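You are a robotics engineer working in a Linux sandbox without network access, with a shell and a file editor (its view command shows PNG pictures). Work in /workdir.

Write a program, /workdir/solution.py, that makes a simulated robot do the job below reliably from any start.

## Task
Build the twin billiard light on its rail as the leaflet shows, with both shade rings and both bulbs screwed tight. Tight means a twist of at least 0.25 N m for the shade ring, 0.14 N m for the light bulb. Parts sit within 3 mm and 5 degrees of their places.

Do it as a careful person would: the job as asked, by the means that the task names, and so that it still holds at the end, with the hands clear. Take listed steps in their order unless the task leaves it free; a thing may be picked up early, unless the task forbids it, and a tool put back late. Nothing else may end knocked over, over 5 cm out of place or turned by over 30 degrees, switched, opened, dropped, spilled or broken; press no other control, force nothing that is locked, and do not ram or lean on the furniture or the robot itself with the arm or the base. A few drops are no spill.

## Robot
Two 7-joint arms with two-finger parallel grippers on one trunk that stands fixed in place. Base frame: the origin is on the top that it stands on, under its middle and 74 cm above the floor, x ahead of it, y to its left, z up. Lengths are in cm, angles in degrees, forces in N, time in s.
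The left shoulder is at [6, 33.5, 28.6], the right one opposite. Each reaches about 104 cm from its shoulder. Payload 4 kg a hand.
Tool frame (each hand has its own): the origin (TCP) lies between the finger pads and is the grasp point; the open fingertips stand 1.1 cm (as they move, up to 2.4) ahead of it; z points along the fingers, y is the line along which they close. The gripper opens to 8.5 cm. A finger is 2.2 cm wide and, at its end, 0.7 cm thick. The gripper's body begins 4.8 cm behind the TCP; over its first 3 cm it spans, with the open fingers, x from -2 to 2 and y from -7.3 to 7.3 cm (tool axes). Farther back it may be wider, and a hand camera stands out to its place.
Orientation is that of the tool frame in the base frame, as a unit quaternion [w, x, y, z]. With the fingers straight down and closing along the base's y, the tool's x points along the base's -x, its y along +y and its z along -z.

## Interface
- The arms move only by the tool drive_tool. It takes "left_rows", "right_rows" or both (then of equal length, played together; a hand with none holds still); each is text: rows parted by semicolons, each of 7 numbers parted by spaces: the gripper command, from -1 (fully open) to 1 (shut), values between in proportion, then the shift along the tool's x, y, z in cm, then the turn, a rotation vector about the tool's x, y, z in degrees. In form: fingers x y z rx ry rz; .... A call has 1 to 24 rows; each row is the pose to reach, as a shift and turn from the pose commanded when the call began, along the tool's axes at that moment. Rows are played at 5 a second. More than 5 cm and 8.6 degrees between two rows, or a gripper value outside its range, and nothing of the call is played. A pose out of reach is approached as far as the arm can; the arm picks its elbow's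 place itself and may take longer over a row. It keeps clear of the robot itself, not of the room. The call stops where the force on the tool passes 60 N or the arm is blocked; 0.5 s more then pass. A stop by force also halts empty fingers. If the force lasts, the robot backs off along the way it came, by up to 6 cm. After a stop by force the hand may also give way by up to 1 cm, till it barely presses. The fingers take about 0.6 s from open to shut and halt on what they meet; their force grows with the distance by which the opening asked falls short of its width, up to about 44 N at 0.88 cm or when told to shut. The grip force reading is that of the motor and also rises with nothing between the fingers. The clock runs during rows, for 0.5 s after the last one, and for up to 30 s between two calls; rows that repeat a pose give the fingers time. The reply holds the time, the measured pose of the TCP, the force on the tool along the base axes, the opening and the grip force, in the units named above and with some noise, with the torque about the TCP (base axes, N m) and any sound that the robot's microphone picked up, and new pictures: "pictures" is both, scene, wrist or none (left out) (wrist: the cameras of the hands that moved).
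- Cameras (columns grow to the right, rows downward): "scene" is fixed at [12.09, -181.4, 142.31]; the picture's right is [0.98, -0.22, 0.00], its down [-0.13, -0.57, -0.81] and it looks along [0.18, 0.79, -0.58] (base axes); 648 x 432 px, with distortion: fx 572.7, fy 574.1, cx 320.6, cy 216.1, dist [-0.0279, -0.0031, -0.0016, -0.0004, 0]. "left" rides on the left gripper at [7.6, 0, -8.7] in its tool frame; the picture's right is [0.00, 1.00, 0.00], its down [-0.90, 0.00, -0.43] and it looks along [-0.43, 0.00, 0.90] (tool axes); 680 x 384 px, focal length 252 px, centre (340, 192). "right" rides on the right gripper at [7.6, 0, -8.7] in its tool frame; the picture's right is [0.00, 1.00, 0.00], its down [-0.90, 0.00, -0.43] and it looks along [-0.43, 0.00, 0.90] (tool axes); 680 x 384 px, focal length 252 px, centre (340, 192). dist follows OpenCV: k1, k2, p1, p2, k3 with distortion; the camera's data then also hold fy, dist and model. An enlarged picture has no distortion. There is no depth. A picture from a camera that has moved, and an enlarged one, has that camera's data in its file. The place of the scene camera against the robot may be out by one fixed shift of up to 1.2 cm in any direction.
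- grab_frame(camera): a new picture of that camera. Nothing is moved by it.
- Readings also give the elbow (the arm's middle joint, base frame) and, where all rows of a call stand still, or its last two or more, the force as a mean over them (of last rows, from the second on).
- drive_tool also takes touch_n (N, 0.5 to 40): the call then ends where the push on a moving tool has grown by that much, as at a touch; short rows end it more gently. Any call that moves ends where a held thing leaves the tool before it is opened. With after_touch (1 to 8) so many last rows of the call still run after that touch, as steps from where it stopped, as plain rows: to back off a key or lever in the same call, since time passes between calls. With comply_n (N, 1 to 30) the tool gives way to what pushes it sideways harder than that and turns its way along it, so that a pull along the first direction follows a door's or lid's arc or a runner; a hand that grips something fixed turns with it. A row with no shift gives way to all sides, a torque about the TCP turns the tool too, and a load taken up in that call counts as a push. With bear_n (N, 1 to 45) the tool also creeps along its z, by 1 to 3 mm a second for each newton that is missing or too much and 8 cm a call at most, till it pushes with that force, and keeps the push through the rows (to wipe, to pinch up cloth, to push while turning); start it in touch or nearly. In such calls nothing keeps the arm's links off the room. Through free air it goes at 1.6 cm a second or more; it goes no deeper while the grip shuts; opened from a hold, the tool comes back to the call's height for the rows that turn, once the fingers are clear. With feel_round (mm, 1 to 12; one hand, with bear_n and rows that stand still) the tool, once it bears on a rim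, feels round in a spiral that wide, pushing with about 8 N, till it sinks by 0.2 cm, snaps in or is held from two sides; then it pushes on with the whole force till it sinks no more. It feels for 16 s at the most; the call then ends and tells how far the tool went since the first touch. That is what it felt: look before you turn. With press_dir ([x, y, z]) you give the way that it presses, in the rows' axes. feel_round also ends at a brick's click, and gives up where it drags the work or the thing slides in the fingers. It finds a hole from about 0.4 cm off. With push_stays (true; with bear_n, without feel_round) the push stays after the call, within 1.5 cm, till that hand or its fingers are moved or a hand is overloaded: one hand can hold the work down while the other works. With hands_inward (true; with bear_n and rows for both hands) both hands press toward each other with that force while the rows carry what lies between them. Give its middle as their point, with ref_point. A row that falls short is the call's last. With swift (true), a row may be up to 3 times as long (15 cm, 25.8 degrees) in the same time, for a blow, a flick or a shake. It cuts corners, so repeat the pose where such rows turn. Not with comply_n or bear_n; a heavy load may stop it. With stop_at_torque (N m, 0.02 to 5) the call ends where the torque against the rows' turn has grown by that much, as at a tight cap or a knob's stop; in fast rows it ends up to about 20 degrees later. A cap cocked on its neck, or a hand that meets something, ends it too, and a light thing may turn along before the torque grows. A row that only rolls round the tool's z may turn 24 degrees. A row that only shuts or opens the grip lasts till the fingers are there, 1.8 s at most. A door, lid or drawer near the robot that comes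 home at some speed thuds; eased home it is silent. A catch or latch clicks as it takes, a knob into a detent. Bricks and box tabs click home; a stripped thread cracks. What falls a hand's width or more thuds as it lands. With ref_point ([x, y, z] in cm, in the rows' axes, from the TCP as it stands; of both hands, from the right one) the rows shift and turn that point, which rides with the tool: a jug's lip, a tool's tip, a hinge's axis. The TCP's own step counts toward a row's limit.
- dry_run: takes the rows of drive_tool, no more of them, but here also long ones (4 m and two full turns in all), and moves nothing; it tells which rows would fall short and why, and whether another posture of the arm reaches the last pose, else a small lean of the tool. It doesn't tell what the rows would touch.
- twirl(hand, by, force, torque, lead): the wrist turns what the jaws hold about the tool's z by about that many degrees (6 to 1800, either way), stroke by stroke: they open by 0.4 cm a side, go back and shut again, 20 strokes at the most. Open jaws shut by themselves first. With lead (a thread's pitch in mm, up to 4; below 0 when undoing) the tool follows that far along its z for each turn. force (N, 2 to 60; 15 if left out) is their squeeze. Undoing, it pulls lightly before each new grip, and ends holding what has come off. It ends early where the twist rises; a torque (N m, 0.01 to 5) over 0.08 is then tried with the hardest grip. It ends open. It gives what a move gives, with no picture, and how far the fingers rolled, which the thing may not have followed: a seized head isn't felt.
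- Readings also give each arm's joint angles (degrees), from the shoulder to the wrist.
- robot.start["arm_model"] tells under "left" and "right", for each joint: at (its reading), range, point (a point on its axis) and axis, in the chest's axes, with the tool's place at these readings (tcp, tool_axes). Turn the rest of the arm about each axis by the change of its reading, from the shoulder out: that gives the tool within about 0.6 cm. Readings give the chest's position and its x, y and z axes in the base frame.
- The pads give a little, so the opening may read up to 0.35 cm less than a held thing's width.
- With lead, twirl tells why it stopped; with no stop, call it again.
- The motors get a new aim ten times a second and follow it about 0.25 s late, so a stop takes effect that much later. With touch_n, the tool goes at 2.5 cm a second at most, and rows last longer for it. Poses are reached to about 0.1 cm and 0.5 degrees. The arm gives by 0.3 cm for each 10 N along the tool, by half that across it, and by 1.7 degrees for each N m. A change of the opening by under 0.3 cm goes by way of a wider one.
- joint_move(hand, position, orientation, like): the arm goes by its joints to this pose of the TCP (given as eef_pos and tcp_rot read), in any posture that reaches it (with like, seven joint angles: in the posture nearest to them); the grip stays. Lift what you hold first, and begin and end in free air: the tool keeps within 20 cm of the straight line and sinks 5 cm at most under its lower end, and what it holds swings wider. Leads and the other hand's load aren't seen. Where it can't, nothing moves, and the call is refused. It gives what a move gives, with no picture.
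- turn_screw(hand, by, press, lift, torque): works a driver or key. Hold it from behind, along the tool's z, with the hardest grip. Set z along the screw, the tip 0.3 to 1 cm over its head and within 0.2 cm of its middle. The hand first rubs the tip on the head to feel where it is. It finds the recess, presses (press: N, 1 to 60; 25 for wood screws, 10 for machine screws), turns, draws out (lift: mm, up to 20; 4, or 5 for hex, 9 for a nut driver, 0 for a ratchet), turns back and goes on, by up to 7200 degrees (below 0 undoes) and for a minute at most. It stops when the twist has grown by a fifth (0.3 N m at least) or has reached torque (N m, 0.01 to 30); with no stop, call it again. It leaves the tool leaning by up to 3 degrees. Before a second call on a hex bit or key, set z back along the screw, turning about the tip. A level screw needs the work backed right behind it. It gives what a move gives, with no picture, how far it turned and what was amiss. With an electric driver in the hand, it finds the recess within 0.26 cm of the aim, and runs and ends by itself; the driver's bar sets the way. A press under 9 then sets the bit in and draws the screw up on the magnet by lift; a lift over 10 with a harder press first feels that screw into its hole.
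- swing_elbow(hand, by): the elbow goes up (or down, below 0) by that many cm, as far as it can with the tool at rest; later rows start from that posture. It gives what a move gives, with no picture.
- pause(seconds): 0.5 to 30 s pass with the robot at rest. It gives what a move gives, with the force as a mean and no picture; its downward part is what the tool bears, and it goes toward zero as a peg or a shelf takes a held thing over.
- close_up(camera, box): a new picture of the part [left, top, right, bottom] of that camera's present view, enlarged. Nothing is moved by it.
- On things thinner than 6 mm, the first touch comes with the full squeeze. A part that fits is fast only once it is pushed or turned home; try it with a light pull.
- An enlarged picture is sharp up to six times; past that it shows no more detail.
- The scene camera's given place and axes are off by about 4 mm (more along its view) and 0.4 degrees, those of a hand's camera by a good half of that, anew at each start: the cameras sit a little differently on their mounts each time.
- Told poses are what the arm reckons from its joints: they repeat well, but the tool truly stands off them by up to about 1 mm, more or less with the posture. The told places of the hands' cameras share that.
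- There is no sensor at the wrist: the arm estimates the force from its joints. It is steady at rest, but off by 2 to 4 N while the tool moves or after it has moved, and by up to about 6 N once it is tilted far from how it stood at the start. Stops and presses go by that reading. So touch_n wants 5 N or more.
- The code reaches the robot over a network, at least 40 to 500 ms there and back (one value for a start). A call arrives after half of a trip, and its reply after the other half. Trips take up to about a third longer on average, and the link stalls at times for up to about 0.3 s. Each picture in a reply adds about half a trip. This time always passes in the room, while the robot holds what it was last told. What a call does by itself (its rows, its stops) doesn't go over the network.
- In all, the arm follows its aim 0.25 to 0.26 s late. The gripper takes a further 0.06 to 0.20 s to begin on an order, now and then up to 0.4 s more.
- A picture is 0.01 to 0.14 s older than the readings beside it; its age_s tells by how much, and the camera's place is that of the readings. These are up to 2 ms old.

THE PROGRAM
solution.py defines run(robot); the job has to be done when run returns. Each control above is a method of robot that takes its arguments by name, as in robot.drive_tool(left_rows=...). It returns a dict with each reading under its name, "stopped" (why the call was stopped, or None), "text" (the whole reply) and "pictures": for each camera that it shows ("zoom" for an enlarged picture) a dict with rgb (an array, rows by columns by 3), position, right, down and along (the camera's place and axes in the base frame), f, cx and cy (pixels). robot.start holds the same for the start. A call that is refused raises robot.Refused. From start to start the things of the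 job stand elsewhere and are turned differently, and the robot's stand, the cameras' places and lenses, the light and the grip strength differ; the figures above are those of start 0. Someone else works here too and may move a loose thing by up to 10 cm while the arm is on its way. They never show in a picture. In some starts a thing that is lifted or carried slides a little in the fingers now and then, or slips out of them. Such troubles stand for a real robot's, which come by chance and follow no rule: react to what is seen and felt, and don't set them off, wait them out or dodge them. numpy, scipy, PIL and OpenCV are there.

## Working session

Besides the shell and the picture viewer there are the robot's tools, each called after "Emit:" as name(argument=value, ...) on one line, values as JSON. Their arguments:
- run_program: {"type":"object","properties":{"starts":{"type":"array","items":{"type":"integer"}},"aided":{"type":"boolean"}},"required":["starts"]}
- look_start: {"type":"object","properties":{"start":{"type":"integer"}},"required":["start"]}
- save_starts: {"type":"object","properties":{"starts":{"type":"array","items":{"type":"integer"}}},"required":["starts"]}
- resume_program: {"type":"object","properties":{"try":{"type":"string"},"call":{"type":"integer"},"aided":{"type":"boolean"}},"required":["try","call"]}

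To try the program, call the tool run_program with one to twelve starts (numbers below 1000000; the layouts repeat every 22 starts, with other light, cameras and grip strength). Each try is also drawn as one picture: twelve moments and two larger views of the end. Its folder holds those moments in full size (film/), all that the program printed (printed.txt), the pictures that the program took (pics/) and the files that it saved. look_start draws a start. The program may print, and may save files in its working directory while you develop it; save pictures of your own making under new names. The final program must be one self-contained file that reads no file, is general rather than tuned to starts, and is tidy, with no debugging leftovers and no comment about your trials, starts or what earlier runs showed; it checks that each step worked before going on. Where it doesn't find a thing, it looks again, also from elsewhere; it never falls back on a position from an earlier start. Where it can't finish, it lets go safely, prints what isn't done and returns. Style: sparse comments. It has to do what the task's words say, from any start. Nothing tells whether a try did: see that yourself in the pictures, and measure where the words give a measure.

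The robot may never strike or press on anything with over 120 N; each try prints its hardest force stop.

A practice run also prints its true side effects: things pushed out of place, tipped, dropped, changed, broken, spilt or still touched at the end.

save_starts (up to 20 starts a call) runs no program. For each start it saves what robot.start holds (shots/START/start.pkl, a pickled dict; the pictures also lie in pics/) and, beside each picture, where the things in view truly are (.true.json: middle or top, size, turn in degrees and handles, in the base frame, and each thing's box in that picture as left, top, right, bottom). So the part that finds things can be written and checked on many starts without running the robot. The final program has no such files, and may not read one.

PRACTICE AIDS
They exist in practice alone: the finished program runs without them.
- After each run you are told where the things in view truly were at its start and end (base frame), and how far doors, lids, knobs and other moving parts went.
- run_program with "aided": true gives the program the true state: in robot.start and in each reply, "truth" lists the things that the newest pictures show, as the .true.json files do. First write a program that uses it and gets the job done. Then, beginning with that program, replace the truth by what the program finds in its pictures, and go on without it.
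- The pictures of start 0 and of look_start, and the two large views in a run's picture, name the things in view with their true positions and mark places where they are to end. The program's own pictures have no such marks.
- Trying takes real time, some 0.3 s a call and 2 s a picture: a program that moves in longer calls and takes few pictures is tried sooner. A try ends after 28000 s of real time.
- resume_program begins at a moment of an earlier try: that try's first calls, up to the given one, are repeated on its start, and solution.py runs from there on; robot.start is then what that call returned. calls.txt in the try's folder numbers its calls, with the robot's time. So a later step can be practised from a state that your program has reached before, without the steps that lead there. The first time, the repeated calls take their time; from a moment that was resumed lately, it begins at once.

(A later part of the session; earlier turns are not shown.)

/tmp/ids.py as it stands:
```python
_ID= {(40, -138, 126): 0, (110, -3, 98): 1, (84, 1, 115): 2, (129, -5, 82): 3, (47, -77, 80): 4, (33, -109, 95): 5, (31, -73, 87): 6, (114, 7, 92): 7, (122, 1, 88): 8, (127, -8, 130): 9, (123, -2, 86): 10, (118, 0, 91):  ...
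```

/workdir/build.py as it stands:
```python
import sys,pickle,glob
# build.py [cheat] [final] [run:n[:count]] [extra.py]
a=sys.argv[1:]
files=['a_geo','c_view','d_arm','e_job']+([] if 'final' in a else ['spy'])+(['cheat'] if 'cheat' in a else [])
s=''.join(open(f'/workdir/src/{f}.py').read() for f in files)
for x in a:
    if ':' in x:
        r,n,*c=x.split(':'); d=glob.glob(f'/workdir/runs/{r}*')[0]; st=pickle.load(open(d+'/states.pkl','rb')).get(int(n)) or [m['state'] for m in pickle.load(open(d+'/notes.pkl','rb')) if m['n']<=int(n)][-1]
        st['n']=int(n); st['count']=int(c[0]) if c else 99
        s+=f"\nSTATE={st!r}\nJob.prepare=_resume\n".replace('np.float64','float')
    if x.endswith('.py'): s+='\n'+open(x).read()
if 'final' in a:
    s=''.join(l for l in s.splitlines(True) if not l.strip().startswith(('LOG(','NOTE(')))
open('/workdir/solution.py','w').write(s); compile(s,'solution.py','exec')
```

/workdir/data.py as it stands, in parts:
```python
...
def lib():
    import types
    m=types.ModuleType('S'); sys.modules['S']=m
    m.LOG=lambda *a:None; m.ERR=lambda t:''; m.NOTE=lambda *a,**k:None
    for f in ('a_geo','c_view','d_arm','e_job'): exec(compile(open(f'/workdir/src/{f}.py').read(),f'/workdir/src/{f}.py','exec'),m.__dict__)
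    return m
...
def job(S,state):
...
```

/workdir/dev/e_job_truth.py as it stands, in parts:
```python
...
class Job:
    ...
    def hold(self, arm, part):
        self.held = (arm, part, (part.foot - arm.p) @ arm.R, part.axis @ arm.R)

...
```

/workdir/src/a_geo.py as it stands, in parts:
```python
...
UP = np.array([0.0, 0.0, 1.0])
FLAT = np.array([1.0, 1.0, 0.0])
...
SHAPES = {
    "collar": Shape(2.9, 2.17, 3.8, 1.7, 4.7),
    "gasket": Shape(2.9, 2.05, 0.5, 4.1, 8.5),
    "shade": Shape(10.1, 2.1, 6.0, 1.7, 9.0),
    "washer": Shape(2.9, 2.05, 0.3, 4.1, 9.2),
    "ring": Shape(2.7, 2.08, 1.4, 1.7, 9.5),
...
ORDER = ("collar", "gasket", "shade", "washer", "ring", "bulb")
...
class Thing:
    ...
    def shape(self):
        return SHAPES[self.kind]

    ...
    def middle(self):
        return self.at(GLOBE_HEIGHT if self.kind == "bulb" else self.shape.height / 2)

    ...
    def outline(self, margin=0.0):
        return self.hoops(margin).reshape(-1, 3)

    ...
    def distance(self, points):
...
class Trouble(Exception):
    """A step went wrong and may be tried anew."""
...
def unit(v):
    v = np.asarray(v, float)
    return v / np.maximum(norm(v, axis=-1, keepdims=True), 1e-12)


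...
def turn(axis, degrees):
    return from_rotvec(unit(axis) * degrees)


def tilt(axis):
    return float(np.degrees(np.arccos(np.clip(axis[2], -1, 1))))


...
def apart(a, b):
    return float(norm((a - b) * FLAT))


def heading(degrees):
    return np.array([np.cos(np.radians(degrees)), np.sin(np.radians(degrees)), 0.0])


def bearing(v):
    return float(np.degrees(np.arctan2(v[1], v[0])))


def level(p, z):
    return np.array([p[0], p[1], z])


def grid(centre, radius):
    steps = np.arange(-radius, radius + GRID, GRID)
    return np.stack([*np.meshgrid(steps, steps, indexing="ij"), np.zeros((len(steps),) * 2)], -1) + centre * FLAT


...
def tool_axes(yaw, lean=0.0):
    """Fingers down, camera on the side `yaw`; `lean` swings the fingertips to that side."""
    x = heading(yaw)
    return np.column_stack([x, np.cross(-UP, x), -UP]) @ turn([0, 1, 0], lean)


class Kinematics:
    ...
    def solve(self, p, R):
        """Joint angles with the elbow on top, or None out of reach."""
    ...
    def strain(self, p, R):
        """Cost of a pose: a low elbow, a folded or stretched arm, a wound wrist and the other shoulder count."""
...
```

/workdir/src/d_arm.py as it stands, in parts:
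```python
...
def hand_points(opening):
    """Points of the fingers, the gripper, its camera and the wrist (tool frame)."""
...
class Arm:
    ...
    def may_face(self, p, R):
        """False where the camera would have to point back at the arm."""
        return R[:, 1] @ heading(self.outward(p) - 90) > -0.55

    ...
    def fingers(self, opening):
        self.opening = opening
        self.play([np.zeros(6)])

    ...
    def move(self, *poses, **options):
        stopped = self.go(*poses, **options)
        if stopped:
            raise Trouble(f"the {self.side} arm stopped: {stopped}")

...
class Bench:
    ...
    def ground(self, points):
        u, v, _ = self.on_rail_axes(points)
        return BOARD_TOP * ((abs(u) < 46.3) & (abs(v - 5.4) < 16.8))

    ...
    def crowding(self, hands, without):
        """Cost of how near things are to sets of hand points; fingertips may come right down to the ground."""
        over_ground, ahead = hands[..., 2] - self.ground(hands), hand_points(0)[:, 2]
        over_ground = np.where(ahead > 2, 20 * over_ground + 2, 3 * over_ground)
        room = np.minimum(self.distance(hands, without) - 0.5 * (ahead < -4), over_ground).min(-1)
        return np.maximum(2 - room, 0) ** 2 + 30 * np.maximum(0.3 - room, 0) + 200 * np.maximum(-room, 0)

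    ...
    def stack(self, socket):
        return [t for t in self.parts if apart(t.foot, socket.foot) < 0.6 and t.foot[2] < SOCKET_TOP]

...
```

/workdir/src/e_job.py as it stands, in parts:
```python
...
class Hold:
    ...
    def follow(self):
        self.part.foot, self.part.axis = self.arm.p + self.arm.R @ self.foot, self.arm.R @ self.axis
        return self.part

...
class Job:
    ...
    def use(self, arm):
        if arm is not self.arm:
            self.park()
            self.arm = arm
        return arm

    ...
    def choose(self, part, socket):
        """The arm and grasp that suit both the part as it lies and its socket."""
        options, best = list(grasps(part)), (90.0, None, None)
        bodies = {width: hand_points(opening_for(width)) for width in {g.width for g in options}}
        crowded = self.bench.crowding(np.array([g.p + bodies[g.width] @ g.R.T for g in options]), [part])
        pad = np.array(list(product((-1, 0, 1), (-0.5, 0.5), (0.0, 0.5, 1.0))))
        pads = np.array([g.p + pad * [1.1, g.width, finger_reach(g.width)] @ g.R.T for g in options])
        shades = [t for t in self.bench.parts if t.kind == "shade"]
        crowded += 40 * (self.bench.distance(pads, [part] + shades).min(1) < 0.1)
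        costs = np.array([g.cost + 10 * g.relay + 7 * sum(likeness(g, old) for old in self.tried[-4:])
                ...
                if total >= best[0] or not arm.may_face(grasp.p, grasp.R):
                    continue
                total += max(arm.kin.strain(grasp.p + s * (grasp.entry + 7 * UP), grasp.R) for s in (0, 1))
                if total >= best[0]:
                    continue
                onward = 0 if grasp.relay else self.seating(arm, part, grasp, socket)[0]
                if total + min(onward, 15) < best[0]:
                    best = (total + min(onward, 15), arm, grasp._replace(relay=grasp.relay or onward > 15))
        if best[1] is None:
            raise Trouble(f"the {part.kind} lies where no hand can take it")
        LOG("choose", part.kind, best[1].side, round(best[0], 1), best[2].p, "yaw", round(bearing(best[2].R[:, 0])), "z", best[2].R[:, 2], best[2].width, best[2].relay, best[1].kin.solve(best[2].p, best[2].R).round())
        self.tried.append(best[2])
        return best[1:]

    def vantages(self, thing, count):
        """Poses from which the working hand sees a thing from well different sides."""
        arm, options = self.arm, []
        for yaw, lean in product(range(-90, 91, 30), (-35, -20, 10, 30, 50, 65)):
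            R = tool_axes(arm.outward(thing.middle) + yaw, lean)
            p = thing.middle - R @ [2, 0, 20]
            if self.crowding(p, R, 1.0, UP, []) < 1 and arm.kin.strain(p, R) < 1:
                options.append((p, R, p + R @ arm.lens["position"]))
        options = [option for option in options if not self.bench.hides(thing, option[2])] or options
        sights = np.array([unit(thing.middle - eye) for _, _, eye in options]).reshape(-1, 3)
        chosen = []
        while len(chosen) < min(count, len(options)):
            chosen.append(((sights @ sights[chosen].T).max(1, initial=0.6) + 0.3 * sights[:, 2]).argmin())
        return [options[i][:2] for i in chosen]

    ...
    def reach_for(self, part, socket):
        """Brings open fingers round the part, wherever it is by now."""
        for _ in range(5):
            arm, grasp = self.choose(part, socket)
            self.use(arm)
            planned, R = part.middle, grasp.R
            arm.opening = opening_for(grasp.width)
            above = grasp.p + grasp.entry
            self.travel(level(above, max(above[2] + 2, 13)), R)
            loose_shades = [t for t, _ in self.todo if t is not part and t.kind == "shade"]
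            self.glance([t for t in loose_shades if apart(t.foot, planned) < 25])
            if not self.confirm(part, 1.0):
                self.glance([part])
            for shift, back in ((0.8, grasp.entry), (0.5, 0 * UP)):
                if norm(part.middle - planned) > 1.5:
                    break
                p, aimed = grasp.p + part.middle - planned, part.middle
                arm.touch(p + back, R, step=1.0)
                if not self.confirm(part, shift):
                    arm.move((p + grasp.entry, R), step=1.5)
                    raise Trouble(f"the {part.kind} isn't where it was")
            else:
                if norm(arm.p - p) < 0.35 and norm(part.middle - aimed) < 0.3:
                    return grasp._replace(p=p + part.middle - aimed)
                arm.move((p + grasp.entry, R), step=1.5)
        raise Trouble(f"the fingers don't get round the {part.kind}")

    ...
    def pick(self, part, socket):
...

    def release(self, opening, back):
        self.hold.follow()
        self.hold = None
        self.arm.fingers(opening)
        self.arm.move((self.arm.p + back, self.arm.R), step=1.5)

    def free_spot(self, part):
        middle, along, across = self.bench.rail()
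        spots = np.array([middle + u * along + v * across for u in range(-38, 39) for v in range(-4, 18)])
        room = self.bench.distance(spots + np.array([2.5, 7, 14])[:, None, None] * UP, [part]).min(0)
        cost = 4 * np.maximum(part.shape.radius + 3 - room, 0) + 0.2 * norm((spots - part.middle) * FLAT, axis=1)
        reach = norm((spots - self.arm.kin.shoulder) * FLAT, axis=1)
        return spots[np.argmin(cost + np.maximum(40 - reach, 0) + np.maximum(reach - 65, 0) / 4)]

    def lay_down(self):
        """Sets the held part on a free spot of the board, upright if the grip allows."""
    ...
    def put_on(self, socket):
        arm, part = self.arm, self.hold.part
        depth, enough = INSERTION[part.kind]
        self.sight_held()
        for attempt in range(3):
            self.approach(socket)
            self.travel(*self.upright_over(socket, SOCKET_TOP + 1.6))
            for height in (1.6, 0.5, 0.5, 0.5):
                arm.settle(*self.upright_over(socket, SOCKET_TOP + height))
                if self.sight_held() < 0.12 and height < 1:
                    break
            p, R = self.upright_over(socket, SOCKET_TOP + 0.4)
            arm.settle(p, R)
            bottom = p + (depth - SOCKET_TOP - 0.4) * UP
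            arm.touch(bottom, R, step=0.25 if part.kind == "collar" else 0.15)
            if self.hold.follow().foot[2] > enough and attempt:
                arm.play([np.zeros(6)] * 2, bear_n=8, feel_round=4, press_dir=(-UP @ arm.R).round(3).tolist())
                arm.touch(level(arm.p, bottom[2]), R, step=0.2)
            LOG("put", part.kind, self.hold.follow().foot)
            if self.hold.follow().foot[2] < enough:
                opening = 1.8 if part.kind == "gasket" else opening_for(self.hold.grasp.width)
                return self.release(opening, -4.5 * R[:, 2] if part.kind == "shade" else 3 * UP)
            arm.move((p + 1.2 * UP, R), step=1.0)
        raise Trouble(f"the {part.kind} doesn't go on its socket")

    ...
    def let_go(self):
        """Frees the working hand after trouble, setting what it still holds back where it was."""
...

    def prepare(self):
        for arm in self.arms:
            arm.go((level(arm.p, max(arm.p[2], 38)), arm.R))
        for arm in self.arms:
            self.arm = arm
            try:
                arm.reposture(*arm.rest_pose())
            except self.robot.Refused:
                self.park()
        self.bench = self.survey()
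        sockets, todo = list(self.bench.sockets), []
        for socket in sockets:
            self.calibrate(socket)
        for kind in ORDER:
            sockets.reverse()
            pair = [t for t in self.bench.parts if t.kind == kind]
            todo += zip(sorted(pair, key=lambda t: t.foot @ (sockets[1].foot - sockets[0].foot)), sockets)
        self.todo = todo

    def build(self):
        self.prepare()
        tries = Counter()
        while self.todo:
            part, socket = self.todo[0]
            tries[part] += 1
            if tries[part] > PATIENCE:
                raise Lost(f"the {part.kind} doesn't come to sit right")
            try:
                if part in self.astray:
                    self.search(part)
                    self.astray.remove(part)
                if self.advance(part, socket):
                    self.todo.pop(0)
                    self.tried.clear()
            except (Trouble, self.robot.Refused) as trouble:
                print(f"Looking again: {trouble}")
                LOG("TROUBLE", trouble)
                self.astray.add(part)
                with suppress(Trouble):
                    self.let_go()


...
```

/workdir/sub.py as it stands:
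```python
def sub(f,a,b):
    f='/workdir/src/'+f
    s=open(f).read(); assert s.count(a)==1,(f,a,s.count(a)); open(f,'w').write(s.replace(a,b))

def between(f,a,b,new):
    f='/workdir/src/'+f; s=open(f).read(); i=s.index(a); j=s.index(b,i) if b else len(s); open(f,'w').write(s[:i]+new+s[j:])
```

View /tmp/m.png

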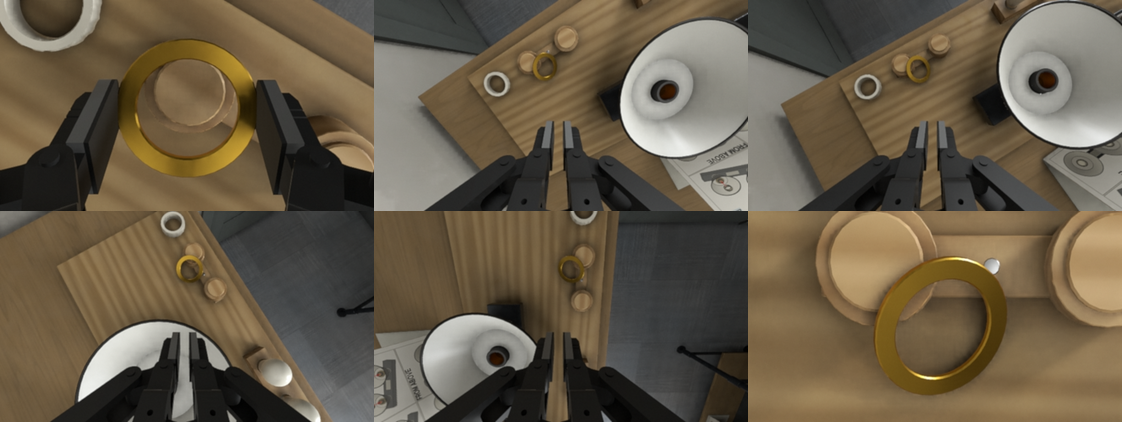

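```bash
cd /workdir; cat > dev/v17.py <<'E'
import sys,time; sys.path.insert(0,'/workdir')
from data import *
from itertools import product
S=lib(); UP=S.UP; norm=np.linalg.norm
st=pickle.load(open('/workdir/runs/035_start44/states.pkl','rb'))[470]
def goals(j,part):
    spots=S.grid(part.foot,14)[::2,::2].reshape(-1,3)
    room=j.bench.distance(spots+np.array([2.5,7,14])[:,None,None]*UP,[part]).min(0)
    slides=spots-part.foot*S.FLAT
    way=part.middle+np.linspace(0.2,1,9)[:,None,None]*slides
    ok=(j.bench.distance(way,[part]).min(0)>part.shape.radius-0.5)&(j.bench.ground(spots+3*S.unit(slides))>0)
    cost=4*np.maximum(part.shape.radius+3-room,0)+0.2*norm(slides,axis=1)+100*~ok
    return slides[cost.argmin()],cost.min()
def plan(j,part):
    slide,c=goals(j,part); opts=[]
    for yaw,lean,roll in product(range(0,360,15),range(-45,61,15),(-40,-20,0,20,40)):
        R=S.tool_axes(yaw,lean)@S.turn([1,0,0],roll)
        body=S.hand_points(0)@R.T; tips=body[S.hand_points(0)[:,2]>2]
        p=part.foot-S.level(tips.mean(0),tips[:,2].min())
        opts.append((j.bench.crowding(p+body,[part]),p,R,yaw,lean,roll))
    best=(90,None)
    for c0,p,R,*a in sorted(opts,key=lambda o:o[0]):
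        if c0>best[0]: break
        c=j.crowding(p,R,0,slide,[part])+S.tilt(-R[:,2])/20
        for arm in j.arms:
            if c<best[0] and arm.may_face(p,R):
                t=c+max(arm.kin.strain(q,R) for q in (p,p+slide,p+slide+10*UP))
                if t<best[0]: best=(t,arm.side[0],*a)
    return best,slide
k=int(sys.argv[1]); kind='washer'
for az in ((-90,-60,-30,0,15) if k else (-120,-90,-60,-30,0)):
    row=[]
    for r in (8,10,12,14):
        j=job(S,st); part=[t for t in j.bench.parts if t.kind==kind][k]; socket=j.bench.sockets[k]
        for t in j.bench.parts:
            if t.kind=='washer' and t is not part: t.foot=t.foot+[200,-200,0]
        part.foot=S.level(socket.foot+r*S.heading(az),1.7); part.axis=UP.copy()
        if j.bench.distance(part.outline(),[part]).min()<0: continue
        t=time.time(); b,s=plan(j,part); print(k,az,r,round(b[0],1),*b[1:],s[:2],(part.foot+s)[:2].round(),f'{time.time()-t:.1f}s',flush=True)
E
(timeout 550 python dev/v17.py 0 > /tmp/a0 &  timeout 550 python dev/v17.py 1 > /tmp/a1; wait); cat /tmp/a0 /tmp/a1
```

```text
0 -120 14 1.8 r 285 -30 0 [-1. -2.] [ 30. -19.] 2.0s
0 -90 10 2.5 r 315 -30 20 [-6. -6.] [ 32. -21.] 1.6s
0 -90 12 2.0 r 285 -30 0 [-5. -5.] [ 33. -22.] 1.6s
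0 -90 14 1.7 r 315 -30 0 [-5. -3.] [ 33. -22.] 1.6s
0 -60 8 3.2 r 300 -45 0 [ 7. -5.] [ 49. -16.] 1.5s
0 -60 10 2.8 r 255 -30 -20 [ 6. -3.] [ 49. -16.] 1.6s
0 -60 12 1.8 r 0 -30 20 [ 4. -2.] [ 48. -17.] 1.7s
0 -60 14 1.8 r 270 -15 -20 [4. 0.] [ 49. -17.] 1.8s
0 -30 8 3.6 r 0 -30 40 [ 4. -8.] [ 49. -17.] 1.4s
0 -30 10 3.0 r 0 -15 40 [ 2. -7.] [ 48. -17.] 1.4s
0 -30 12 2.8 r 30 0 40 [ 1. -6.] [ 49. -17.] 1.6s
0 -30 14 2.8 r 15 0 40 [ 0. -5.] [ 50. -17.] 1.9s
0 0 10 58.0 r 90 60 0 [  1. -12.] [ 49. -17.] 1.4s
0 0 12 24.1 r 15 0 40 [  0. -12.] [ 50. -17.] 1.4s
0 0 14 90 None [ -2. -12.] [ 50. -17.] 1.4s
1 -90 10 90 None [12. -1.] [68.  2.] 1.4s
1 -90 12 90 None [12.  0.] [68.  1.] 1.4s
1 -90 14 90 None [12.  2.] [68.  1.] 1.4s
1 -60 8 90 None [ 8. -4.] [68.  2.] 1.6s
1 -60 10 90 None [ 7. -2.] [68.  2.] 2.8s
1 -60 12 88.3 r 60 15 20 [ 6. -1.] [68.  2.] 3.7s
1 -60 14 47.5 l 255 -15 0 [5. 0.] [68.  1.] 3.9s
1 -30 8 90 None [ 5. -7.] [67.  2.] 2.2s
1 -30 10 76.8 r 0 -15 40 [ 3. -6.] [67.  2.] 3.8s
1 -30 12 15.5 r 0 -15 40 [ 2. -5.] [68.  2.] 4.4s
1 -30 14 6.7 r 0 0 20 [ 0. -4.] [68.  2.] 5.4s
1 0 10 90 None [6. 6.] [72. 19.] 4.2s
1 0 12 40.6 l 345 0 -40 [5. 5.] [73. 18.] 5.1s
1 0 14 13.3 l 0 0 -40 [3. 5.] [73. 18.] 6.0s
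1 15 14 4.9 l 75 -45 -20 [2. 3.] [71. 20.] 6.5s
```

```bash
cd /workdir; python - <<'E'
from sub import *
sub('e_job.py','''        """The arm and grasp that suit both the part as it lies and its socket."""''','''        """Cost, arm and grasp that best suit both the part as it lies and its socket."""''')
between('e_job.py','''        if best[1] is None:
            raise Trouble(f"the {part.kind} lies where''','''    def vantages''','''        LOG("choose", part.kind, *([best[1].side, round(best[0], 1), best[2].p, "yaw", round(bearing(best[2].R[:, 0])), "z", best[2].R[:, 2], best[2].width, best[2].relay, best[1].kin.solve(best[2].p, best[2].R).round()] if best[1] else ["NONE"]))
        return best

''')
sub('e_job.py','''            arm, grasp = self.choose(part, socket)
            self.use(arm)
''','''            _, arm, grasp = self.choose(part, socket)
            if not grasp:
                raise Trouble(f"the {part.kind} lies where no hand can take it")
            self.tried.append(grasp)
            self.use(arm)
''')
sub('e_job.py','''    def release(self, opening, back):
        self.hold.follow()
        self.hold = None
        self.arm.fingers(opening)
        self.arm.move((self.arm.p + back, self.arm.R), step=1.5)
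''','''    def release(self, opening, back):
        arm, part, self.hold = self.arm, self.hold.follow(), None
        arm.fingers(opening)
        arm.move((arm.p + (-4.5 * arm.R[:, 2] if part.kind == "shade" else back), arm.R), step=1.5)
''')
sub('e_job.py','''                return self.release(opening, -4.5 * R[:, 2] if part.kind == "shade" else 3 * UP)''','''                return self.release(opening, 3 * UP)''')
sub('e_job.py','''        cost = 4 * np.maximum(part.shape.radius + 3 - room, 0) + 0.2 * norm((spots - part.middle) * FLAT, axis=1)
        reach = norm((spots - self.arm.kin.shoulder) * FLAT, axis=1)
        return spots[np.argmin(cost + np.maximum(40 - reach, 0) + np.maximum(reach - 65, 0) / 4)]
''','''        if ORDER.index(part.kind) > ORDER.index("shade"):
            for socket in self.bench.sockets:
                room = np.minimum(room, norm((spots - socket.foot) * FLAT, axis=1) - SHAPES["shade"].radius)
        cost = 4 * np.maximum(part.shape.radius + 3 - room, 0) + 0.2 * norm((spots - part.middle) * FLAT, axis=1)
        reach, least = norm((spots - self.arm.kin.shoulder) * FLAT, axis=1), 20 if part.kind == "shade" else 40
        return spots[np.argmin(cost + np.maximum(least - reach, 0) + np.maximum(reach - 65, 0) / 4)]
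''')
sub('e_job.py','''    def prepare(self):''','''    def uncover(self, part, socket):
        """Takes a loose shade off again if it keeps the hands from a fallen part, and lays that part in the open."""
        for base in self.bench.sockets:
            for top in self.bench.stack(base)[-1:]:
                beneath = apart(part.middle, top.foot) < 17 and part.middle[2] < top.foot[2]
                if top.kind == "shade" and beneath and self.choose(part, socket)[0] > 35:
                    print(f"Taking a shade off to get at the {part.kind}")
                    self.todo.insert(0, (top, base))
                    for thing in (top, part):
                        self.pick(thing, base)
                        self.lay_down()
                    return True
        return False

    def prepare(self):''')
sub('e_job.py','''                    self.astray.remove(part)
''','''                    self.astray.remove(part)
                    if self.uncover(part, socket):
                        continue
''')
E
cat sub.py; grep -n -B3 -A4 'return best$' src/e_job.py | cut -c1-140
cat > dev/v18.py <<'E'
import sys,time; sys.path.insert(0,'/workdir')
from data import *
S=lib(); UP=S.UP
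st=pickle.load(open('/workdir/runs/035_start44/states.pkl','rb'))[470]
k=int(sys.argv[1])
def show(b): return f"{b[1].side[0]}{b[0]:5.1f} s{S.tilt(-b[2].R[:,2]):3.0f}" if b[1] else 'NONE'
for az,r in (((-90,10),(-90,14),(-60,8),(-30,10),(0,10),(0,12),(15,14)) if k else ((-30,8),(-30,14),(0,10),(0,14))):
    j=job(S,st); b=j.bench; part=[t for t in b.parts if t.kind=='washer'][k]; socket=b.sockets[k]
    for t in b.parts:
        if t.kind=='washer' and t is not part: t.foot=t.foot+[200,-200,0]
    part.foot=S.level(socket.foot+r*S.heading(az),1.7); part.axis=UP.copy()
    shade=b.stack(socket)[-1]; row=[]
    for t in (shade,part):
        c=j.choose(t,socket); j.arm=c[1] or j.arm; t.foot=S.level(j.free_spot(t),1.7); row+=[show(c),t.foot[:2].round()]
    row.append(show(j.choose(shade,socket))); shade.foot=S.level(socket.foot,9); row.append(show(j.choose(part,socket)))
    print(k,az,r,*row,flush=True)
E
(timeout 550 python dev/v18.py 0 > /tmp/a0 2>&1 &  timeout 550 python dev/v18.py 1 > /tmp/a1 2>&1; wait); cat /tmp/a0 /tmp/a1
```

```text
def sub(f,a,b):
    f='/workdir/src/'+f
    s=open(f).read(); assert s.count(a)==1,(f,a,s.count(a)); open(f,'w').write(s.replace(a,b))

def between(f,a,b,new):
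    f='/workdir/src/'+f; s=open(f).read(); i=s.index(a); j=s.index(b,i) if b else len(s); open(f,'w').write(s[:i]+new+s[j:])
181-                cost += self.crowding(p, R, opening_for(grasp.width), -3 * R[:, 2], [part] + without)
182-                if cost < min(best[0], 50) and (cost := cost + arm.kin.strain(p, R)) < best[0]:
183-                    best = (cost, T)
184:        return best
185-
186-    def seating(self, arm, part, grasp, socket):
187-        stack = [t for t in self.bench.stack(socket) if t.kind != "shade"]
188-        return self.placing(arm, part, grasp, level(socket.foot, part.shape.seat + 1), stack + [socket])
--
215-                if total + min(onward, 15) < best[0]:
216-                    best = (total + min(onward, 15), arm, grasp._replace(relay=grasp.relay or onward > 15))
217-        LOG("choose", part.kind, *([best[1].side, round(best[0], 1), best[2].p, "yaw", round(bearing(best[2].R[:, 0])), "z", best[2].R[:
218:        return best
219-
220-    def vantages(self, thing, count):
221-        """Poses from which the working hand sees a thing from well different sides."""
222-        arm, options = self.arm, []
--
317-            if score > best[1] and self.bench.has_room_for(found, part):
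318-                best = (found, score)
319-        LOG("closer", part.kind, best[0].middle, best[0].axis, round(best[1], 2), ERR(best[0]))
320:        return best
321-
322-    def follow_sockets(self, views):
323-        for socket in self.bench.sockets:
324-            for found, score in detect("socket", *standing_poses(socket, 5), views, 1):
0 -30 8 r  0.6 s 37 [ 23. -21.] r  5.1 s  0 [ 49. -16.] r  0.8 s 37 r  8.0 s  0
0 -30 14 r  0.6 s 37 [ 23. -21.] r  3.4 s  0 [ 49. -16.] r  0.8 s 37 r  8.0 s  0
0 0 10 r  0.6 s 37 [ 23. -21.] r  4.2 s  0 [ 49. -16.] r  0.8 s 37 r  8.0 s  0
0 0 14 r  0.6 s 37 [ 23. -21.] r  4.7 s  0 [ 49. -16.] r  0.8 s 37 r  8.0 s  0
1 -90 10 l  0.5 s 37 [72. 28.] l  3.6 s  0 [67.  2.] l  2.0 s 38 l 11.8 s  0
1 -90 14 l  0.5 s 37 [72. 28.] l  3.8 s  0 [53. -2.] l  2.0 s 38 r 16.6 s 25
1 -60 8 l  0.5 s 37 [72. 28.] l  5.0 s  0 [67.  2.] l  2.0 s 38 l 11.8 s  0
1 -30 10 l  0.5 s 37 [72. 28.] l  3.1 s  0 [67.  2.] l  2.0 s 38 l 11.8 s  0
1 0 10 l  0.5 s 37 [72. 28.] l  5.4 s  0 [68.  3.] l  2.0 s 38 l 10.3 s  0
1 0 12 l  0.5 s 37 [72. 28.] l  4.3 s  0 [68.  3.] l  2.0 s 38 l 10.3 s  0
1 15 14 l  0.5 s 37 [74. 31.] l  4.5 s  0 [71. 16.] l  1.3 s 38 l 10.8 s  0
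```

```bash
cd /workdir && cat /tmp/ids.py; cat dev/ids.py; cat > dev/under.py <<'E'
# practice only: lays the washers where the shades will overhang them
PLACES=[((-30,8),(0,12)),((-30,14),(-30,10)),((0,10),(-60,8.5)),((-60,8),(15,14)),((-90,10),(0,10)),((-60,10),(-90,12)),((-30,11),(-30,14)),((0,13),(-60,12))]
_prep=Job.prepare
def _prep2(self):
    _prep(self)
    i=_ID.get(tuple(round(x) for x in SPY.start['pictures']['scene']['position']),0)
    self.todo=[(p,k) for p,k in self.todo if ORDER.index(p.kind)<=3]
    for part,socket in self.todo[6:]:
        az,r=PLACES[i%len(PLACES)][self.bench.sockets.index(socket)]
        self.free_spot=lambda part:(socket.foot+r*heading(az))*FLAT
        LOG('PLACE',az,r)
        try:
            self.pick(part,socket); self.lay_down()
        except Trouble as e:
            LOG('harness trouble',e); self.let_go()
        del self.free_spot
        self.astray.add(part); self.tried.clear()
Job.prepare=_prep2
PATIENCE=8
E
python build.py /tmp/ids.py dev/under.py
```

```text
_ID= {(40, -138, 126): 0, (110, -3, 98): 1, (84, 1, 115): 2, (129, -5, 82): 3, (47, -77, 80): 4, (33, -109, 95): 5, (31, -73, 87): 6, (114, 7, 92): 7, (122, 1, 88): 8, (127, -8, 130): 9, (123, -2, 86): 10, (118, 0, 91): 11}
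import sys,pickle,os
d={}
for i,s in enumerate(sys.argv[1:]):
    if os.path.exists(f'/workdir/shots/{s}/start.pkl'):
        st=pickle.load(open(f'/workdir/shots/{s}/start.pkl','rb')); d[tuple(round(x) for x in st['pictures']['scene']['position'])]=i
print('_ID=',d)
```

Emit:
run_program(starts=[40,41,42,43,44,45,46,47], aided=true)

```text
start 40: the program ran to its end; ended at 1039 s after 601 calls; force stops 0; side effects: none; picture: runs/037_start40/film.png
truly, at the start (base frame, cm): ribbed lamp collar middle [49.1, -17.3, 3.6], turned 135.0 degrees; shade gasket middle [42.8, -23.7, 4.4], turned 135.0 degrees; lamp shade middle [21.6, -20.2, 4.7], turned 135.0 degrees; brass washer middle [36.4, -30.1, 4.3], turned 135.0 degrees; ribbed lamp collar middle [68.2, 1.8, 3.6], turned 135.0 degrees; shade gasket middle [74.6, 8.1, 4.4], turned 135.0 degrees; lamp shade middle [71.1, 29.3, 4.7], turned 135.0 degrees; brass washer middle [81.0, 14.5, 4.3], turned 135.0 degrees; shade ring middle [30.1, -36.4, 2.4], turned 135.0 degrees; light bulb middle [55.9, -10.6, 6.0], turned 135.0 degrees; shade ring middle [87.3, 20.9, 2.4], turned 135.0 degrees; light bulb middle [61.5, -5.0, 6.0], turned 135.0 degrees; billiard light leaflet middle [24.8, 19.5, 13.3], turned 46.0 degrees; light rail middle [46.7, 4.2, 6.2], turned 45.0 degrees; lamp work board middle [50.6, 0.4, 2.3], turned 45.0 degrees
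truly, at the end (base frame, cm): ribbed lamp collar middle [37.9, -4.6, 6.6], turned 135.0 degrees; lamp shade middle [37.9, -4.6, 12.0], turned 132.0 degrees; brass washer middle [37.9, -4.6, 9.4], turned 46.0 degrees; ribbed lamp collar middle [55.6, 13.1, 6.6], turned 120.0 degrees; lamp shade middle [55.5, 13.1, 12.0], turned 179.0 degrees; brass washer middle [55.5, 13.1, 9.4], turned 119.0 degrees; shade ring middle [30.1, -36.4, 2.4], turned 135.0 degrees; light bulb middle [55.9, -10.6, 6.0], turned 135.0 degrees; shade ring middle [87.3, 20.9, 2.4], turned 135.0 degrees; light bulb middle [61.5, -4.9, 6.0], turned 135.0 degrees; teal t-shirt middle [43.8, 67.7, 3.5], its own corners (two of the hem, then the upper outer ends) [[46.4, 73.7, 0.1], [46.1, 66.8, 0.1], [35.6, 61.0, 0.1], [39.4, 68.8, 0.1]], the middle of its top edge [41.2, 68.1, 7.7], 17% lying open; billiard light leaflet middle [24.8, 19.5, 13.3], turned 46.0 degrees
Taking a shade off to get at the washer
Taking a shade off to get at the washer
Looking again: the left arm stopped: it fell short
Taking a shade off to get at the washer
The light is built; both rings and both bulbs are tight.

start 41: the program ran to its end; ended at 985 s after 522 calls; force stops 0; side effects: none; picture: runs/037_start41/film.png
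truly, at the start (base frame, cm): ribbed lamp collar middle [49.1, -17.3, 3.6], turned 135.0 degrees; shade gasket middle [42.8, -23.7, 4.4], turned 135.0 degrees; lamp shade middle [21.6, -20.2, 4.7], turned 135.0 degrees; brass washer middle [36.4, -30.1, 4.3], turned 135.0 degrees; ribbed lamp collar middle [68.2, 1.8, 3.6], turned 135.0 degrees; shade gasket middle [74.6, 8.1, 4.4], turned 135.0 degrees; lamp shade middle [71.1, 29.3, 4.7], turned 135.0 degrees; brass washer middle [81.0, 14.5, 4.3], turned 135.0 degrees; shade ring middle [30.1, -36.4, 2.4], turned 135.0 degrees; light bulb middle [55.9, -10.6, 6.0], turned 135.0 degrees; shade ring middle [87.3, 20.9, 2.4], turned 135.0 degrees; light bulb middle [61.5, -5.0, 6.0], turned 135.0 degrees; billiard light leaflet middle [24.5, 23.6, 13.3], turned 42.0 degrees; light rail middle [46.7, 4.2, 6.2], turned 45.0 degrees; lamp work board middle [50.6, 0.4, 2.3], turned 45.0 degrees
truly, at the end (base frame, cm): ribbed lamp collar middle [37.9, -4.5, 6.6], turned 149.0 degrees; lamp shade middle [37.8, -4.6, 12.0], turned 132.0 degrees; brass washer middle [37.9, -4.5, 9.4], turned 125.0 degrees; ribbed lamp collar middle [55.6, 13.1, 6.6], turned 120.0 degrees; shade gasket middle [55.5, 13.0, 8.8], turned 133.0 degrees; lamp shade middle [55.5, 13.1, 12.0], turned -178.0 degrees; brass washer middle [55.5, 13.0, 9.4], turned 87.0 degrees; shade ring middle [30.1, -36.4, 2.4], turned 135.0 degrees; light bulb middle [55.9, -10.6, 6.0], turned 135.0 degrees; shade ring middle [87.3, 20.9, 2.4], turned 135.0 degrees; light bulb middle [61.5, -4.9, 6.0], turned 135.0 degrees; billiard light leaflet middle [24.5, 23.6, 13.3], turned 42.0 degrees; teal t-shirt middle [43.8, 67.7, 3.5], its own corners (two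 of the hem, then the upper outer ends) [[46.4, 73.7, 0.1], [46.1, 66.8, 0.1], [35.6, 61.0, 0.1], [39.4, 68.8, 0.1]], the middle of its top edge [41.2, 68.1, 7.7], 17% lying open
Looking again: the shade isn't where it was
Taking a shade off to get at the washer
The light is built; both rings and both bulbs are tight.

start 42: the program ran to its end; ended at 994 s after 577 calls; force stops 0; side effects: none; picture: runs/037_start42/film.png
truly, at the start (base frame, cm): ribbed lamp collar middle [49.1, -17.3, 3.6], turned 135.0 degrees; shade gasket middle [42.8, -23.7, 4.4], turned 135.0 degrees; lamp shade middle [21.6, -20.2, 4.7], turned 135.0 degrees; brass washer middle [36.4, -30.1, 4.3], turned 135.0 degrees; ribbed lamp collar middle [68.2, 1.8, 3.6], turned 135.0 degrees; shade gasket middle [74.6, 8.1, 4.4], turned 135.0 degrees; lamp shade middle [71.1, 29.3, 4.7], turned 135.0 degrees; brass washer middle [81.0, 14.5, 4.3], turned 135.0 degrees; shade ring middle [30.1, -36.4, 2.4], turned 135.0 degrees; light bulb middle [55.9, -10.6, 6.0], turned 135.0 degrees; shade ring middle [87.3, 20.9, 2.4], turned 135.0 degrees; light bulb middle [61.5, -5.0, 6.0], turned 135.0 degrees; teal t-shirt middle [43.8, 67.7, 3.5], its own corners (two of the hem, then the upper outer ends) [[46.4, 73.7, 0.1], [46.1, 66.8, 0.1], [35.6, 61.0, 0.1], [39.4, 68.8, 0.1]], the middle of its top edge [41.2, 68.1, 7.7], 17% lying open; billiard light leaflet middle [33.5, 29.1, 13.3], turned 51.0 degrees; lamp work board middle [50.6, 0.4, 2.3], turned 45.0 degrees
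truly, at the end (base frame, cm): ribbed lamp collar middle [37.8, -4.6, 6.6], turned 134.0 degrees; lamp shade middle [37.8, -4.6, 12.0], turned 131.0 degrees; brass washer middle [37.9, -4.5, 9.4], turned -89.0 degrees; ribbed lamp collar middle [55.5, 13.1, 6.6], turned 119.0 degrees; shade gasket middle [55.6, 13.2, 8.8], turned 135.0 degrees; lamp shade middle [55.6, 13.1, 12.0], turned -179.0 degrees; brass washer middle [55.5, 13.1, 9.4], turned 120.0 degrees; shade ring middle [30.0, -36.4, 2.4], turned 135.0 degrees; light bulb middle [55.8, -10.6, 6.0], turned 135.0 degrees; shade ring middle [87.3, 20.9, 2.4], turned 135.0 degrees; light bulb middle [61.5, -4.9, 6.0], turned 135.0 degrees; billiard light leaflet middle [33.5, 29.1, 13.3], turned 51.0 degrees; teal t-shirt middle [43.8, 67.7, 3.5], its own corners (two of the hem, then the upper outer ends) [[46.4, 73.7, 0.1], [46.1, 66.8, 0.1], [35.6, 61.0, 0.1], [39.4, 68.8, 0.1]], the middle of its top edge [41.2, 68.1, 7.7], 17% lying open
Taking a shade off to get at the washer
Taking a shade off to get at the washer
Looking again: the left arm stopped: it fell short
Taking a shade off to get at the washer
The light is built; both rings and both bulbs are tight.

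start 43: the program ran to its end; ended at 1748 s after 827 calls; force stops 0; side effects: none; picture: runs/037_start43/film.png
truly, at the start (base frame, cm): ribbed lamp collar middle [49.1, -17.3, 3.6], turned 135.0 degrees; shade gasket middle [42.8, -23.7, 4.4], turned 135.0 degrees; lamp shade middle [21.6, -20.2, 4.7], turned 135.0 degrees; brass washer middle [36.4, -30.1, 4.3], turned 135.0 degrees; ribbed lamp collar middle [68.2, 1.8, 3.6], turned 135.0 degrees; shade gasket middle [74.6, 8.1, 4.4], turned 135.0 degrees; lamp shade middle [71.1, 29.3, 4.7], turned 135.0 degrees; brass washer middle [81.0, 14.5, 4.3], turned 135.0 degrees; shade ring middle [30.1, -36.4, 2.4], turned 135.0 degrees; light bulb middle [55.9, -10.6, 6.0], turned 135.0 degrees; shade ring middle [87.3, 20.9, 2.4], turned 135.0 degrees; light bulb middle [61.5, -5.0, 6.0], turned 135.0 degrees; billiard light leaflet middle [35.2, 30.0, 13.3], turned 42.0 degrees; light rail middle [46.7, 4.2, 6.2], turned 45.0 degrees; lamp work board middle [50.6, 0.4, 2.3], turned 45.0 degrees
truly, at the end (base frame, cm): ribbed lamp collar middle [37.8, -4.6, 6.6], turned 135.0 degrees; lamp shade middle [37.7, -4.7, 12.0], turned 133.0 degrees; brass washer middle [37.8, -4.6, 9.4], turned 79.0 degrees; ribbed lamp collar middle [55.5, 13.1, 6.6], turned 120.0 degrees; lamp shade middle [55.3, 13.1, 12.0], turned 137.0 degrees; brass washer middle [69.1, 16.6, 1.9], turned -152.0 degrees; shade ring middle [30.1, -36.4, 2.4], turned 135.0 degrees; light bulb middle [55.9, -10.6, 6.0], turned 135.0 degrees; shade ring middle [87.3, 20.8, 2.4], turned 135.0 degrees; light bulb middle [61.5, -5.0, 6.0], turned 135.0 degrees; billiard light leaflet middle [35.2, 30.0, 13.3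], turned 42.0 degrees; teal t-shirt middle [43.8, 67.7, 3.5], its own corners (two of the hem, then the upper outer ends) [[46.4, 73.7, 0.1], [46.1, 66.8, 0.1], [35.6, 61.0, 0.1], [39.4, 68.8, 0.1]], the middle of its top edge [41.2, 68.1, 7.7], 17% lying open
Looking again: the fingers don't get round the washer
Taking a shade off to get at the washer
Looking again: the left arm stopped: it fell short
Looking again: the fingers don't get round the washer
Taking a shade off to get at the washer
Looking again: the left arm stopped: it fell short
Looking again: the left arm stopped: it fell short
Taking a shade off to get at the washer
Looking again: the left arm stopped: it fell short
Looking again: the fingers don't get round the washer
Taking a shade off to get at the washer
Looking again: the left arm stopped: it fell short
Giving up: the washer doesn't come to sit right
Not fitted: washer

start 44: the program ran to its end; ended at 1070 s after 548 calls; force stops 0; side effects: none; picture: runs/037_start44/film.png
truly, at the start (base frame, cm): ribbed lamp collar middle [49.1, -17.3, 3.6], turned 135.0 degrees; shade gasket middle [42.8, -23.7, 4.4], turned 135.0 degrees; lamp shade middle [21.6, -20.2, 4.7], turned 135.0 degrees; brass washer middle [36.4, -30.1, 4.3], turned 135.0 degrees; ribbed lamp collar middle [68.2, 1.8, 3.6], turned 135.0 degrees; shade gasket middle [74.6, 8.1, 4.4], turned 135.0 degrees; lamp shade middle [71.1, 29.3, 4.7], turned 135.0 degrees; brass washer middle [81.0, 14.5, 4.3], turned 135.0 degrees; shade ring middle [30.1, -36.4, 2.4], turned 135.0 degrees; light bulb middle [55.9, -10.6, 6.0], turned 135.0 degrees; shade ring middle [87.3, 20.9, 2.4], turned 135.0 degrees; light bulb middle [61.5, -4.9, 6.0], turned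 135.0 degrees; light rail middle [46.7, 4.2, 6.2], turned 45.0 degrees; billiard light leaflet middle [27.3, 30.0, 13.3], turned 44.0 degrees; lamp work board middle [50.6, 0.4, 2.3], turned 45.0 degrees
truly, at the end (base frame, cm): ribbed lamp collar middle [37.9, -4.5, 6.6], turned 149.0 degrees; lamp shade middle [37.8, -4.5, 12.0], turned 132.0 degrees; brass washer middle [37.8, -4.5, 9.4], turned -178.0 degrees; ribbed lamp collar middle [55.5, 13.1, 6.6], turned 120.0 degrees; shade gasket middle [55.5, 13.2, 8.8], turned 134.0 degrees; lamp shade middle [55.5, 13.1, 12.0], turned 138.0 degrees; brass washer middle [55.5, 13.0, 9.4], turned 135.0 degrees; shade ring middle [30.1, -36.4, 2.4], turned 135.0 degrees; light bulb middle [55.8, -10.6, 6.0], turned 135.0 degrees; shade ring middle [87.3, 20.9, 2.4], turned 135.0 degrees; light bulb middle [61.5, -4.9, 6.0], turned 135.0 degrees; billiard light leaflet middle [27.5, 29.5, 13.3], turned 44.0 degrees; teal t-shirt middle [43.8, 67.7, 3.5], its own corners (two of the hem, then the upper outer ends) [[46.4, 73.7, 0.1], [46.1, 66.8, 0.1], [35.6, 61.0, 0.1], [39.4, 68.8, 0.1]], the middle of its top edge [41.2, 68.1, 7.7], 17% lying open
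Looking again: the washer isn't where it was
Taking a shade off to get at the washer
Looking again: the left arm stopped: it fell short
The light is built; both rings and both bulbs are tight.

start 45: the program ran to its end; ended at 1037 s after 591 calls; force stops 0; side effects: none; picture: runs/037_start45/film.png
truly, at the start (base frame, cm): ribbed lamp collar middle [49.1, -17.3, 3.6], turned 135.0 degrees; shade gasket middle [42.8, -23.7, 4.4], turned 135.0 degrees; lamp shade middle [21.6, -20.2, 4.7], turned 135.0 degrees; brass washer middle [36.4, -30.1, 4.3], turned 135.0 degrees; ribbed lamp collar middle [68.2, 1.8, 3.6], turned 135.0 degrees; shade gasket middle [74.6, 8.1, 4.4], turned 135.0 degrees; lamp shade middle [71.1, 29.3, 4.7], turned 135.0 degrees; brass washer middle [81.0, 14.5, 4.3], turned 135.0 degrees; shade ring middle [30.1, -36.4, 2.4], turned 135.0 degrees; light bulb middle [55.9, -10.6, 6.0], turned 135.0 degrees; shade ring middle [87.3, 20.9, 2.4], turned 135.0 degrees; light bulb middle [61.5, -5.0, 6.0], turned 135.0 degrees; light rail middle [46.7, 4.2, 6.2], turned 45.0 degrees; lamp work board middle [50.6, 0.4, 2.3], turned 45.0 degrees; billiard light leaflet middle [36.9, 33.2, 13.3], turned 41.0 degrees
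truly, at the end (base frame, cm): ribbed lamp collar middle [37.8, -4.5, 6.6], turned 150.0 degrees; lamp shade middle [37.7, -4.6, 12.0], turned 134.0 degrees; brass washer middle [37.7, -4.6, 9.4], turned 155.0 degrees; ribbed lamp collar middle [55.6, 13.1, 6.6], turned 121.0 degrees; shade gasket middle [55.5, 13.0, 8.8], turned 113.0 degrees; lamp shade middle [55.5, 13.1, 12.0], turned -173.0 degrees; brass washer middle [55.5, 13.1, 9.4], turned -38.0 degrees; shade ring middle [30.0, -36.4, 2.4], turned 135.0 degrees; light bulb middle [55.8, -10.6, 6.0], turned 135.0 degrees; shade ring middle [87.3, 20.9, 2.4], turned 135.0 degrees; light bulb middle [61.5, -4.9, 6.0], turned 135.0 degrees; billiard light leaflet middle [36.9, 33.2, 13.3], turned 41.0 degrees
Looking again: the fingers missed the washer
Taking a shade off to get at the washer
Looking again: the right arm stopped: stopped in row 2 (right hand): the held thing left the tool; the commanded pose is now the measured one
The light is built; both rings and both bulbs are tight.

start 46: the program ran to its end; ended at 1537 s after 730 calls; force stops 0; side effects: none; picture: runs/037_start46/film.png
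truly, at the start (base frame, cm): ribbed lamp collar middle [49.1, -17.3, 3.6], turned 135.0 degrees; shade gasket middle [42.8, -23.7, 4.4], turned 135.0 degrees; lamp shade middle [21.6, -20.2, 4.7], turned 135.0 degrees; brass washer middle [36.4, -30.1, 4.3], turned 135.0 degrees; ribbed lamp collar middle [68.2, 1.8, 3.6], turned 135.0 degrees; shade gasket middle [74.6, 8.1, 4.4], turned 135.0 degrees; lamp shade middle [71.1, 29.3, 4.7], turned 135.0 degrees; brass washer middle [81.0, 14.5, 4.3], turned 135.0 degrees; shade ring middle [30.1, -36.4, 2.4], turned 135.0 degrees; light bulb middle [55.9, -10.6, 6.0], turned 135.0 degrees; shade ring middle [87.3, 20.9, 2.4], turned 135.0 degrees; light bulb middle [61.5, -5.0, 6.0], turned 135.0 degrees; teal t-shirt middle [43.8, 67.7, 3.5], its own corners (two of the hem, then the upper outer ends) [[46.4, 73.7, 0.1], [46.1, 66.8, 0.1], [35.6, 61.0, 0.1], [39.4, 68.8, 0.1]], the middle of its top edge [41.2, 68.1, 7.7], 17% lying open; lamp work board middle [50.6, 0.4, 2.3], turned 45.0 degrees; light rail middle [46.7, 4.2, 6.2], turned 45.0 degrees
truly, at the end (base frame, cm): ribbed lamp collar middle [37.8, -4.5, 6.6], turned 150.0 degrees; lamp shade middle [37.9, -4.6, 12.0], turned 130.0 degrees; brass washer middle [37.9, -4.6, 9.4], turned -96.0 degrees; ribbed lamp collar middle [55.5, 13.0, 6.6], turned 122.0 degrees; shade gasket middle [55.6, 13.1, 8.8], turned 108.0 degrees; lamp shade middle [55.5, 13.0, 12.0], turned -133.0 degrees; brass washer middle [55.5, 13.1, 9.4], turned -72.0 degrees; shade ring middle [30.1, -36.4, 2.4], turned 135.0 degrees; light bulb middle [55.9, -10.6, 6.0], turned 135.0 degrees; light bulb middle [61.5, -4.9, 6.0], turned 135.0 degrees; teal t-shirt middle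 [43.8, 67.7, 3.5], its own corners (two of the hem, then the upper outer ends) [[46.4, 73.7, 0.1], [46.1, 66.8, 0.1], [35.6, 61.0, 0.1], [39.4, 68.8, 0.1]], the middle of its top edge [41.2, 68.1, 7.7], 17% lying open; billiard light leaflet middle [23.6, 18.1, 13.3], turned 46.0 degrees
Looking again: a shade has come off
Looking again: the right arm stopped: stopped in row 10 (right hand): the held thing left the tool; the commanded pose is now the measured one
Taking a shade off to get at the washer
Taking a shade off to get at the washer
Looking again: the washer lies where no hand can take it
Taking a shade off to get at the washer
The light is built; both rings and both bulbs are tight.

start 47: the program ran to its end; ended at 1090 s after 571 calls; force stops 0; side effects: none; picture: runs/037_start47/film.png
truly, at the start (base frame, cm): ribbed lamp collar middle [49.1, -17.3, 3.6], turned 135.0 degrees; shade gasket middle [42.8, -23.7, 4.4], turned 135.0 degrees; lamp shade middle [21.6, -20.2, 4.7], turned 135.0 degrees; brass washer middle [36.4, -30.1, 4.3], turned 135.0 degrees; ribbed lamp collar middle [68.2, 1.8, 3.6], turned 135.0 degrees; shade gasket middle [74.6, 8.1, 4.4], turned 135.0 degrees; lamp shade middle [71.1, 29.3, 4.7], turned 135.0 degrees; brass washer middle [81.0, 14.5, 4.3], turned 135.0 degrees; shade ring middle [30.1, -36.4, 2.4], turned 135.0 degrees; light bulb middle [55.9, -10.6, 6.0], turned 135.0 degrees; shade ring middle [87.3, 20.9, 2.4], turned 135.0 degrees; light bulb middle [61.5, -5.0, 6.0], turned 135.0 degrees; billiard light leaflet middle [34.3, 32.9, 13.3], turned 43.0 degrees; teal t-shirt middle [43.8, 67.7, 3.5], its own corners (two of the hem, then the upper outer ends) [[46.4, 73.7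, 0.1], [46.1, 66.8, 0.1], [35.6, 61.0, 0.1], [39.4, 68.8, 0.1]], the middle of its top edge [41.2, 68.1, 7.7], 17% lying open; lamp work board middle [50.6, 0.4, 2.3], turned 45.0 degrees; polisher lid middle [2.9, 83.5, 33.1], turned to -0.0 degrees (shut 0.0, open 102.0)
truly, at the end (base frame, cm): ribbed lamp collar middle [37.9, -4.6, 6.6], turned 150.0 degrees; lamp shade middle [37.8, -4.7, 12.0], turned 132.0 degrees; brass washer middle [37.9, -4.6, 9.4], turned -165.0 degrees; ribbed lamp collar middle [55.6, 13.1, 6.6], turned 120.0 degrees; shade gasket middle [55.4, 13.0, 8.8], turned 133.0 degrees; lamp shade middle [55.5, 13.2, 12.0], turned 135.0 degrees; brass washer middle [55.6, 13.0, 9.4], turned 105.0 degrees; shade ring middle [30.1, -36.4, 2.4], turned 135.0 degrees; light bulb middle [55.9, -10.6, 6.0], turned 135.0 degrees; shade ring middle [87.3, 20.9, 2.4], turned 135.0 degrees; light bulb middle [61.5, -5.0, 6.0], turned 135.0 degrees; billiard light leaflet middle [34.3, 32.9, 13.3], turned 43.0 degrees; teal t-shirt middle [43.8, 67.7, 3.5], its own corners (two of the hem, then the upper outer ends) [[46.4, 73.7, 0.1], [46.1, 66.8, 0.1], [35.6, 61.0, 0.1], [39.4, 68.8, 0.1]], the middle of its top edge [41.2, 68.1, 7.7], 17% lying open
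truly, parts that move: polisher lid turns from 0 (shut) to 102 (open) degrees: -0 at the start, -0 to -0 on the way, -0 at the end
Looking again: the fingers missed the washer
Looking again: the fingers missed the washer
Taking a shade off to get at the washer
The light is built; both rings and both bulbs are tight.
```

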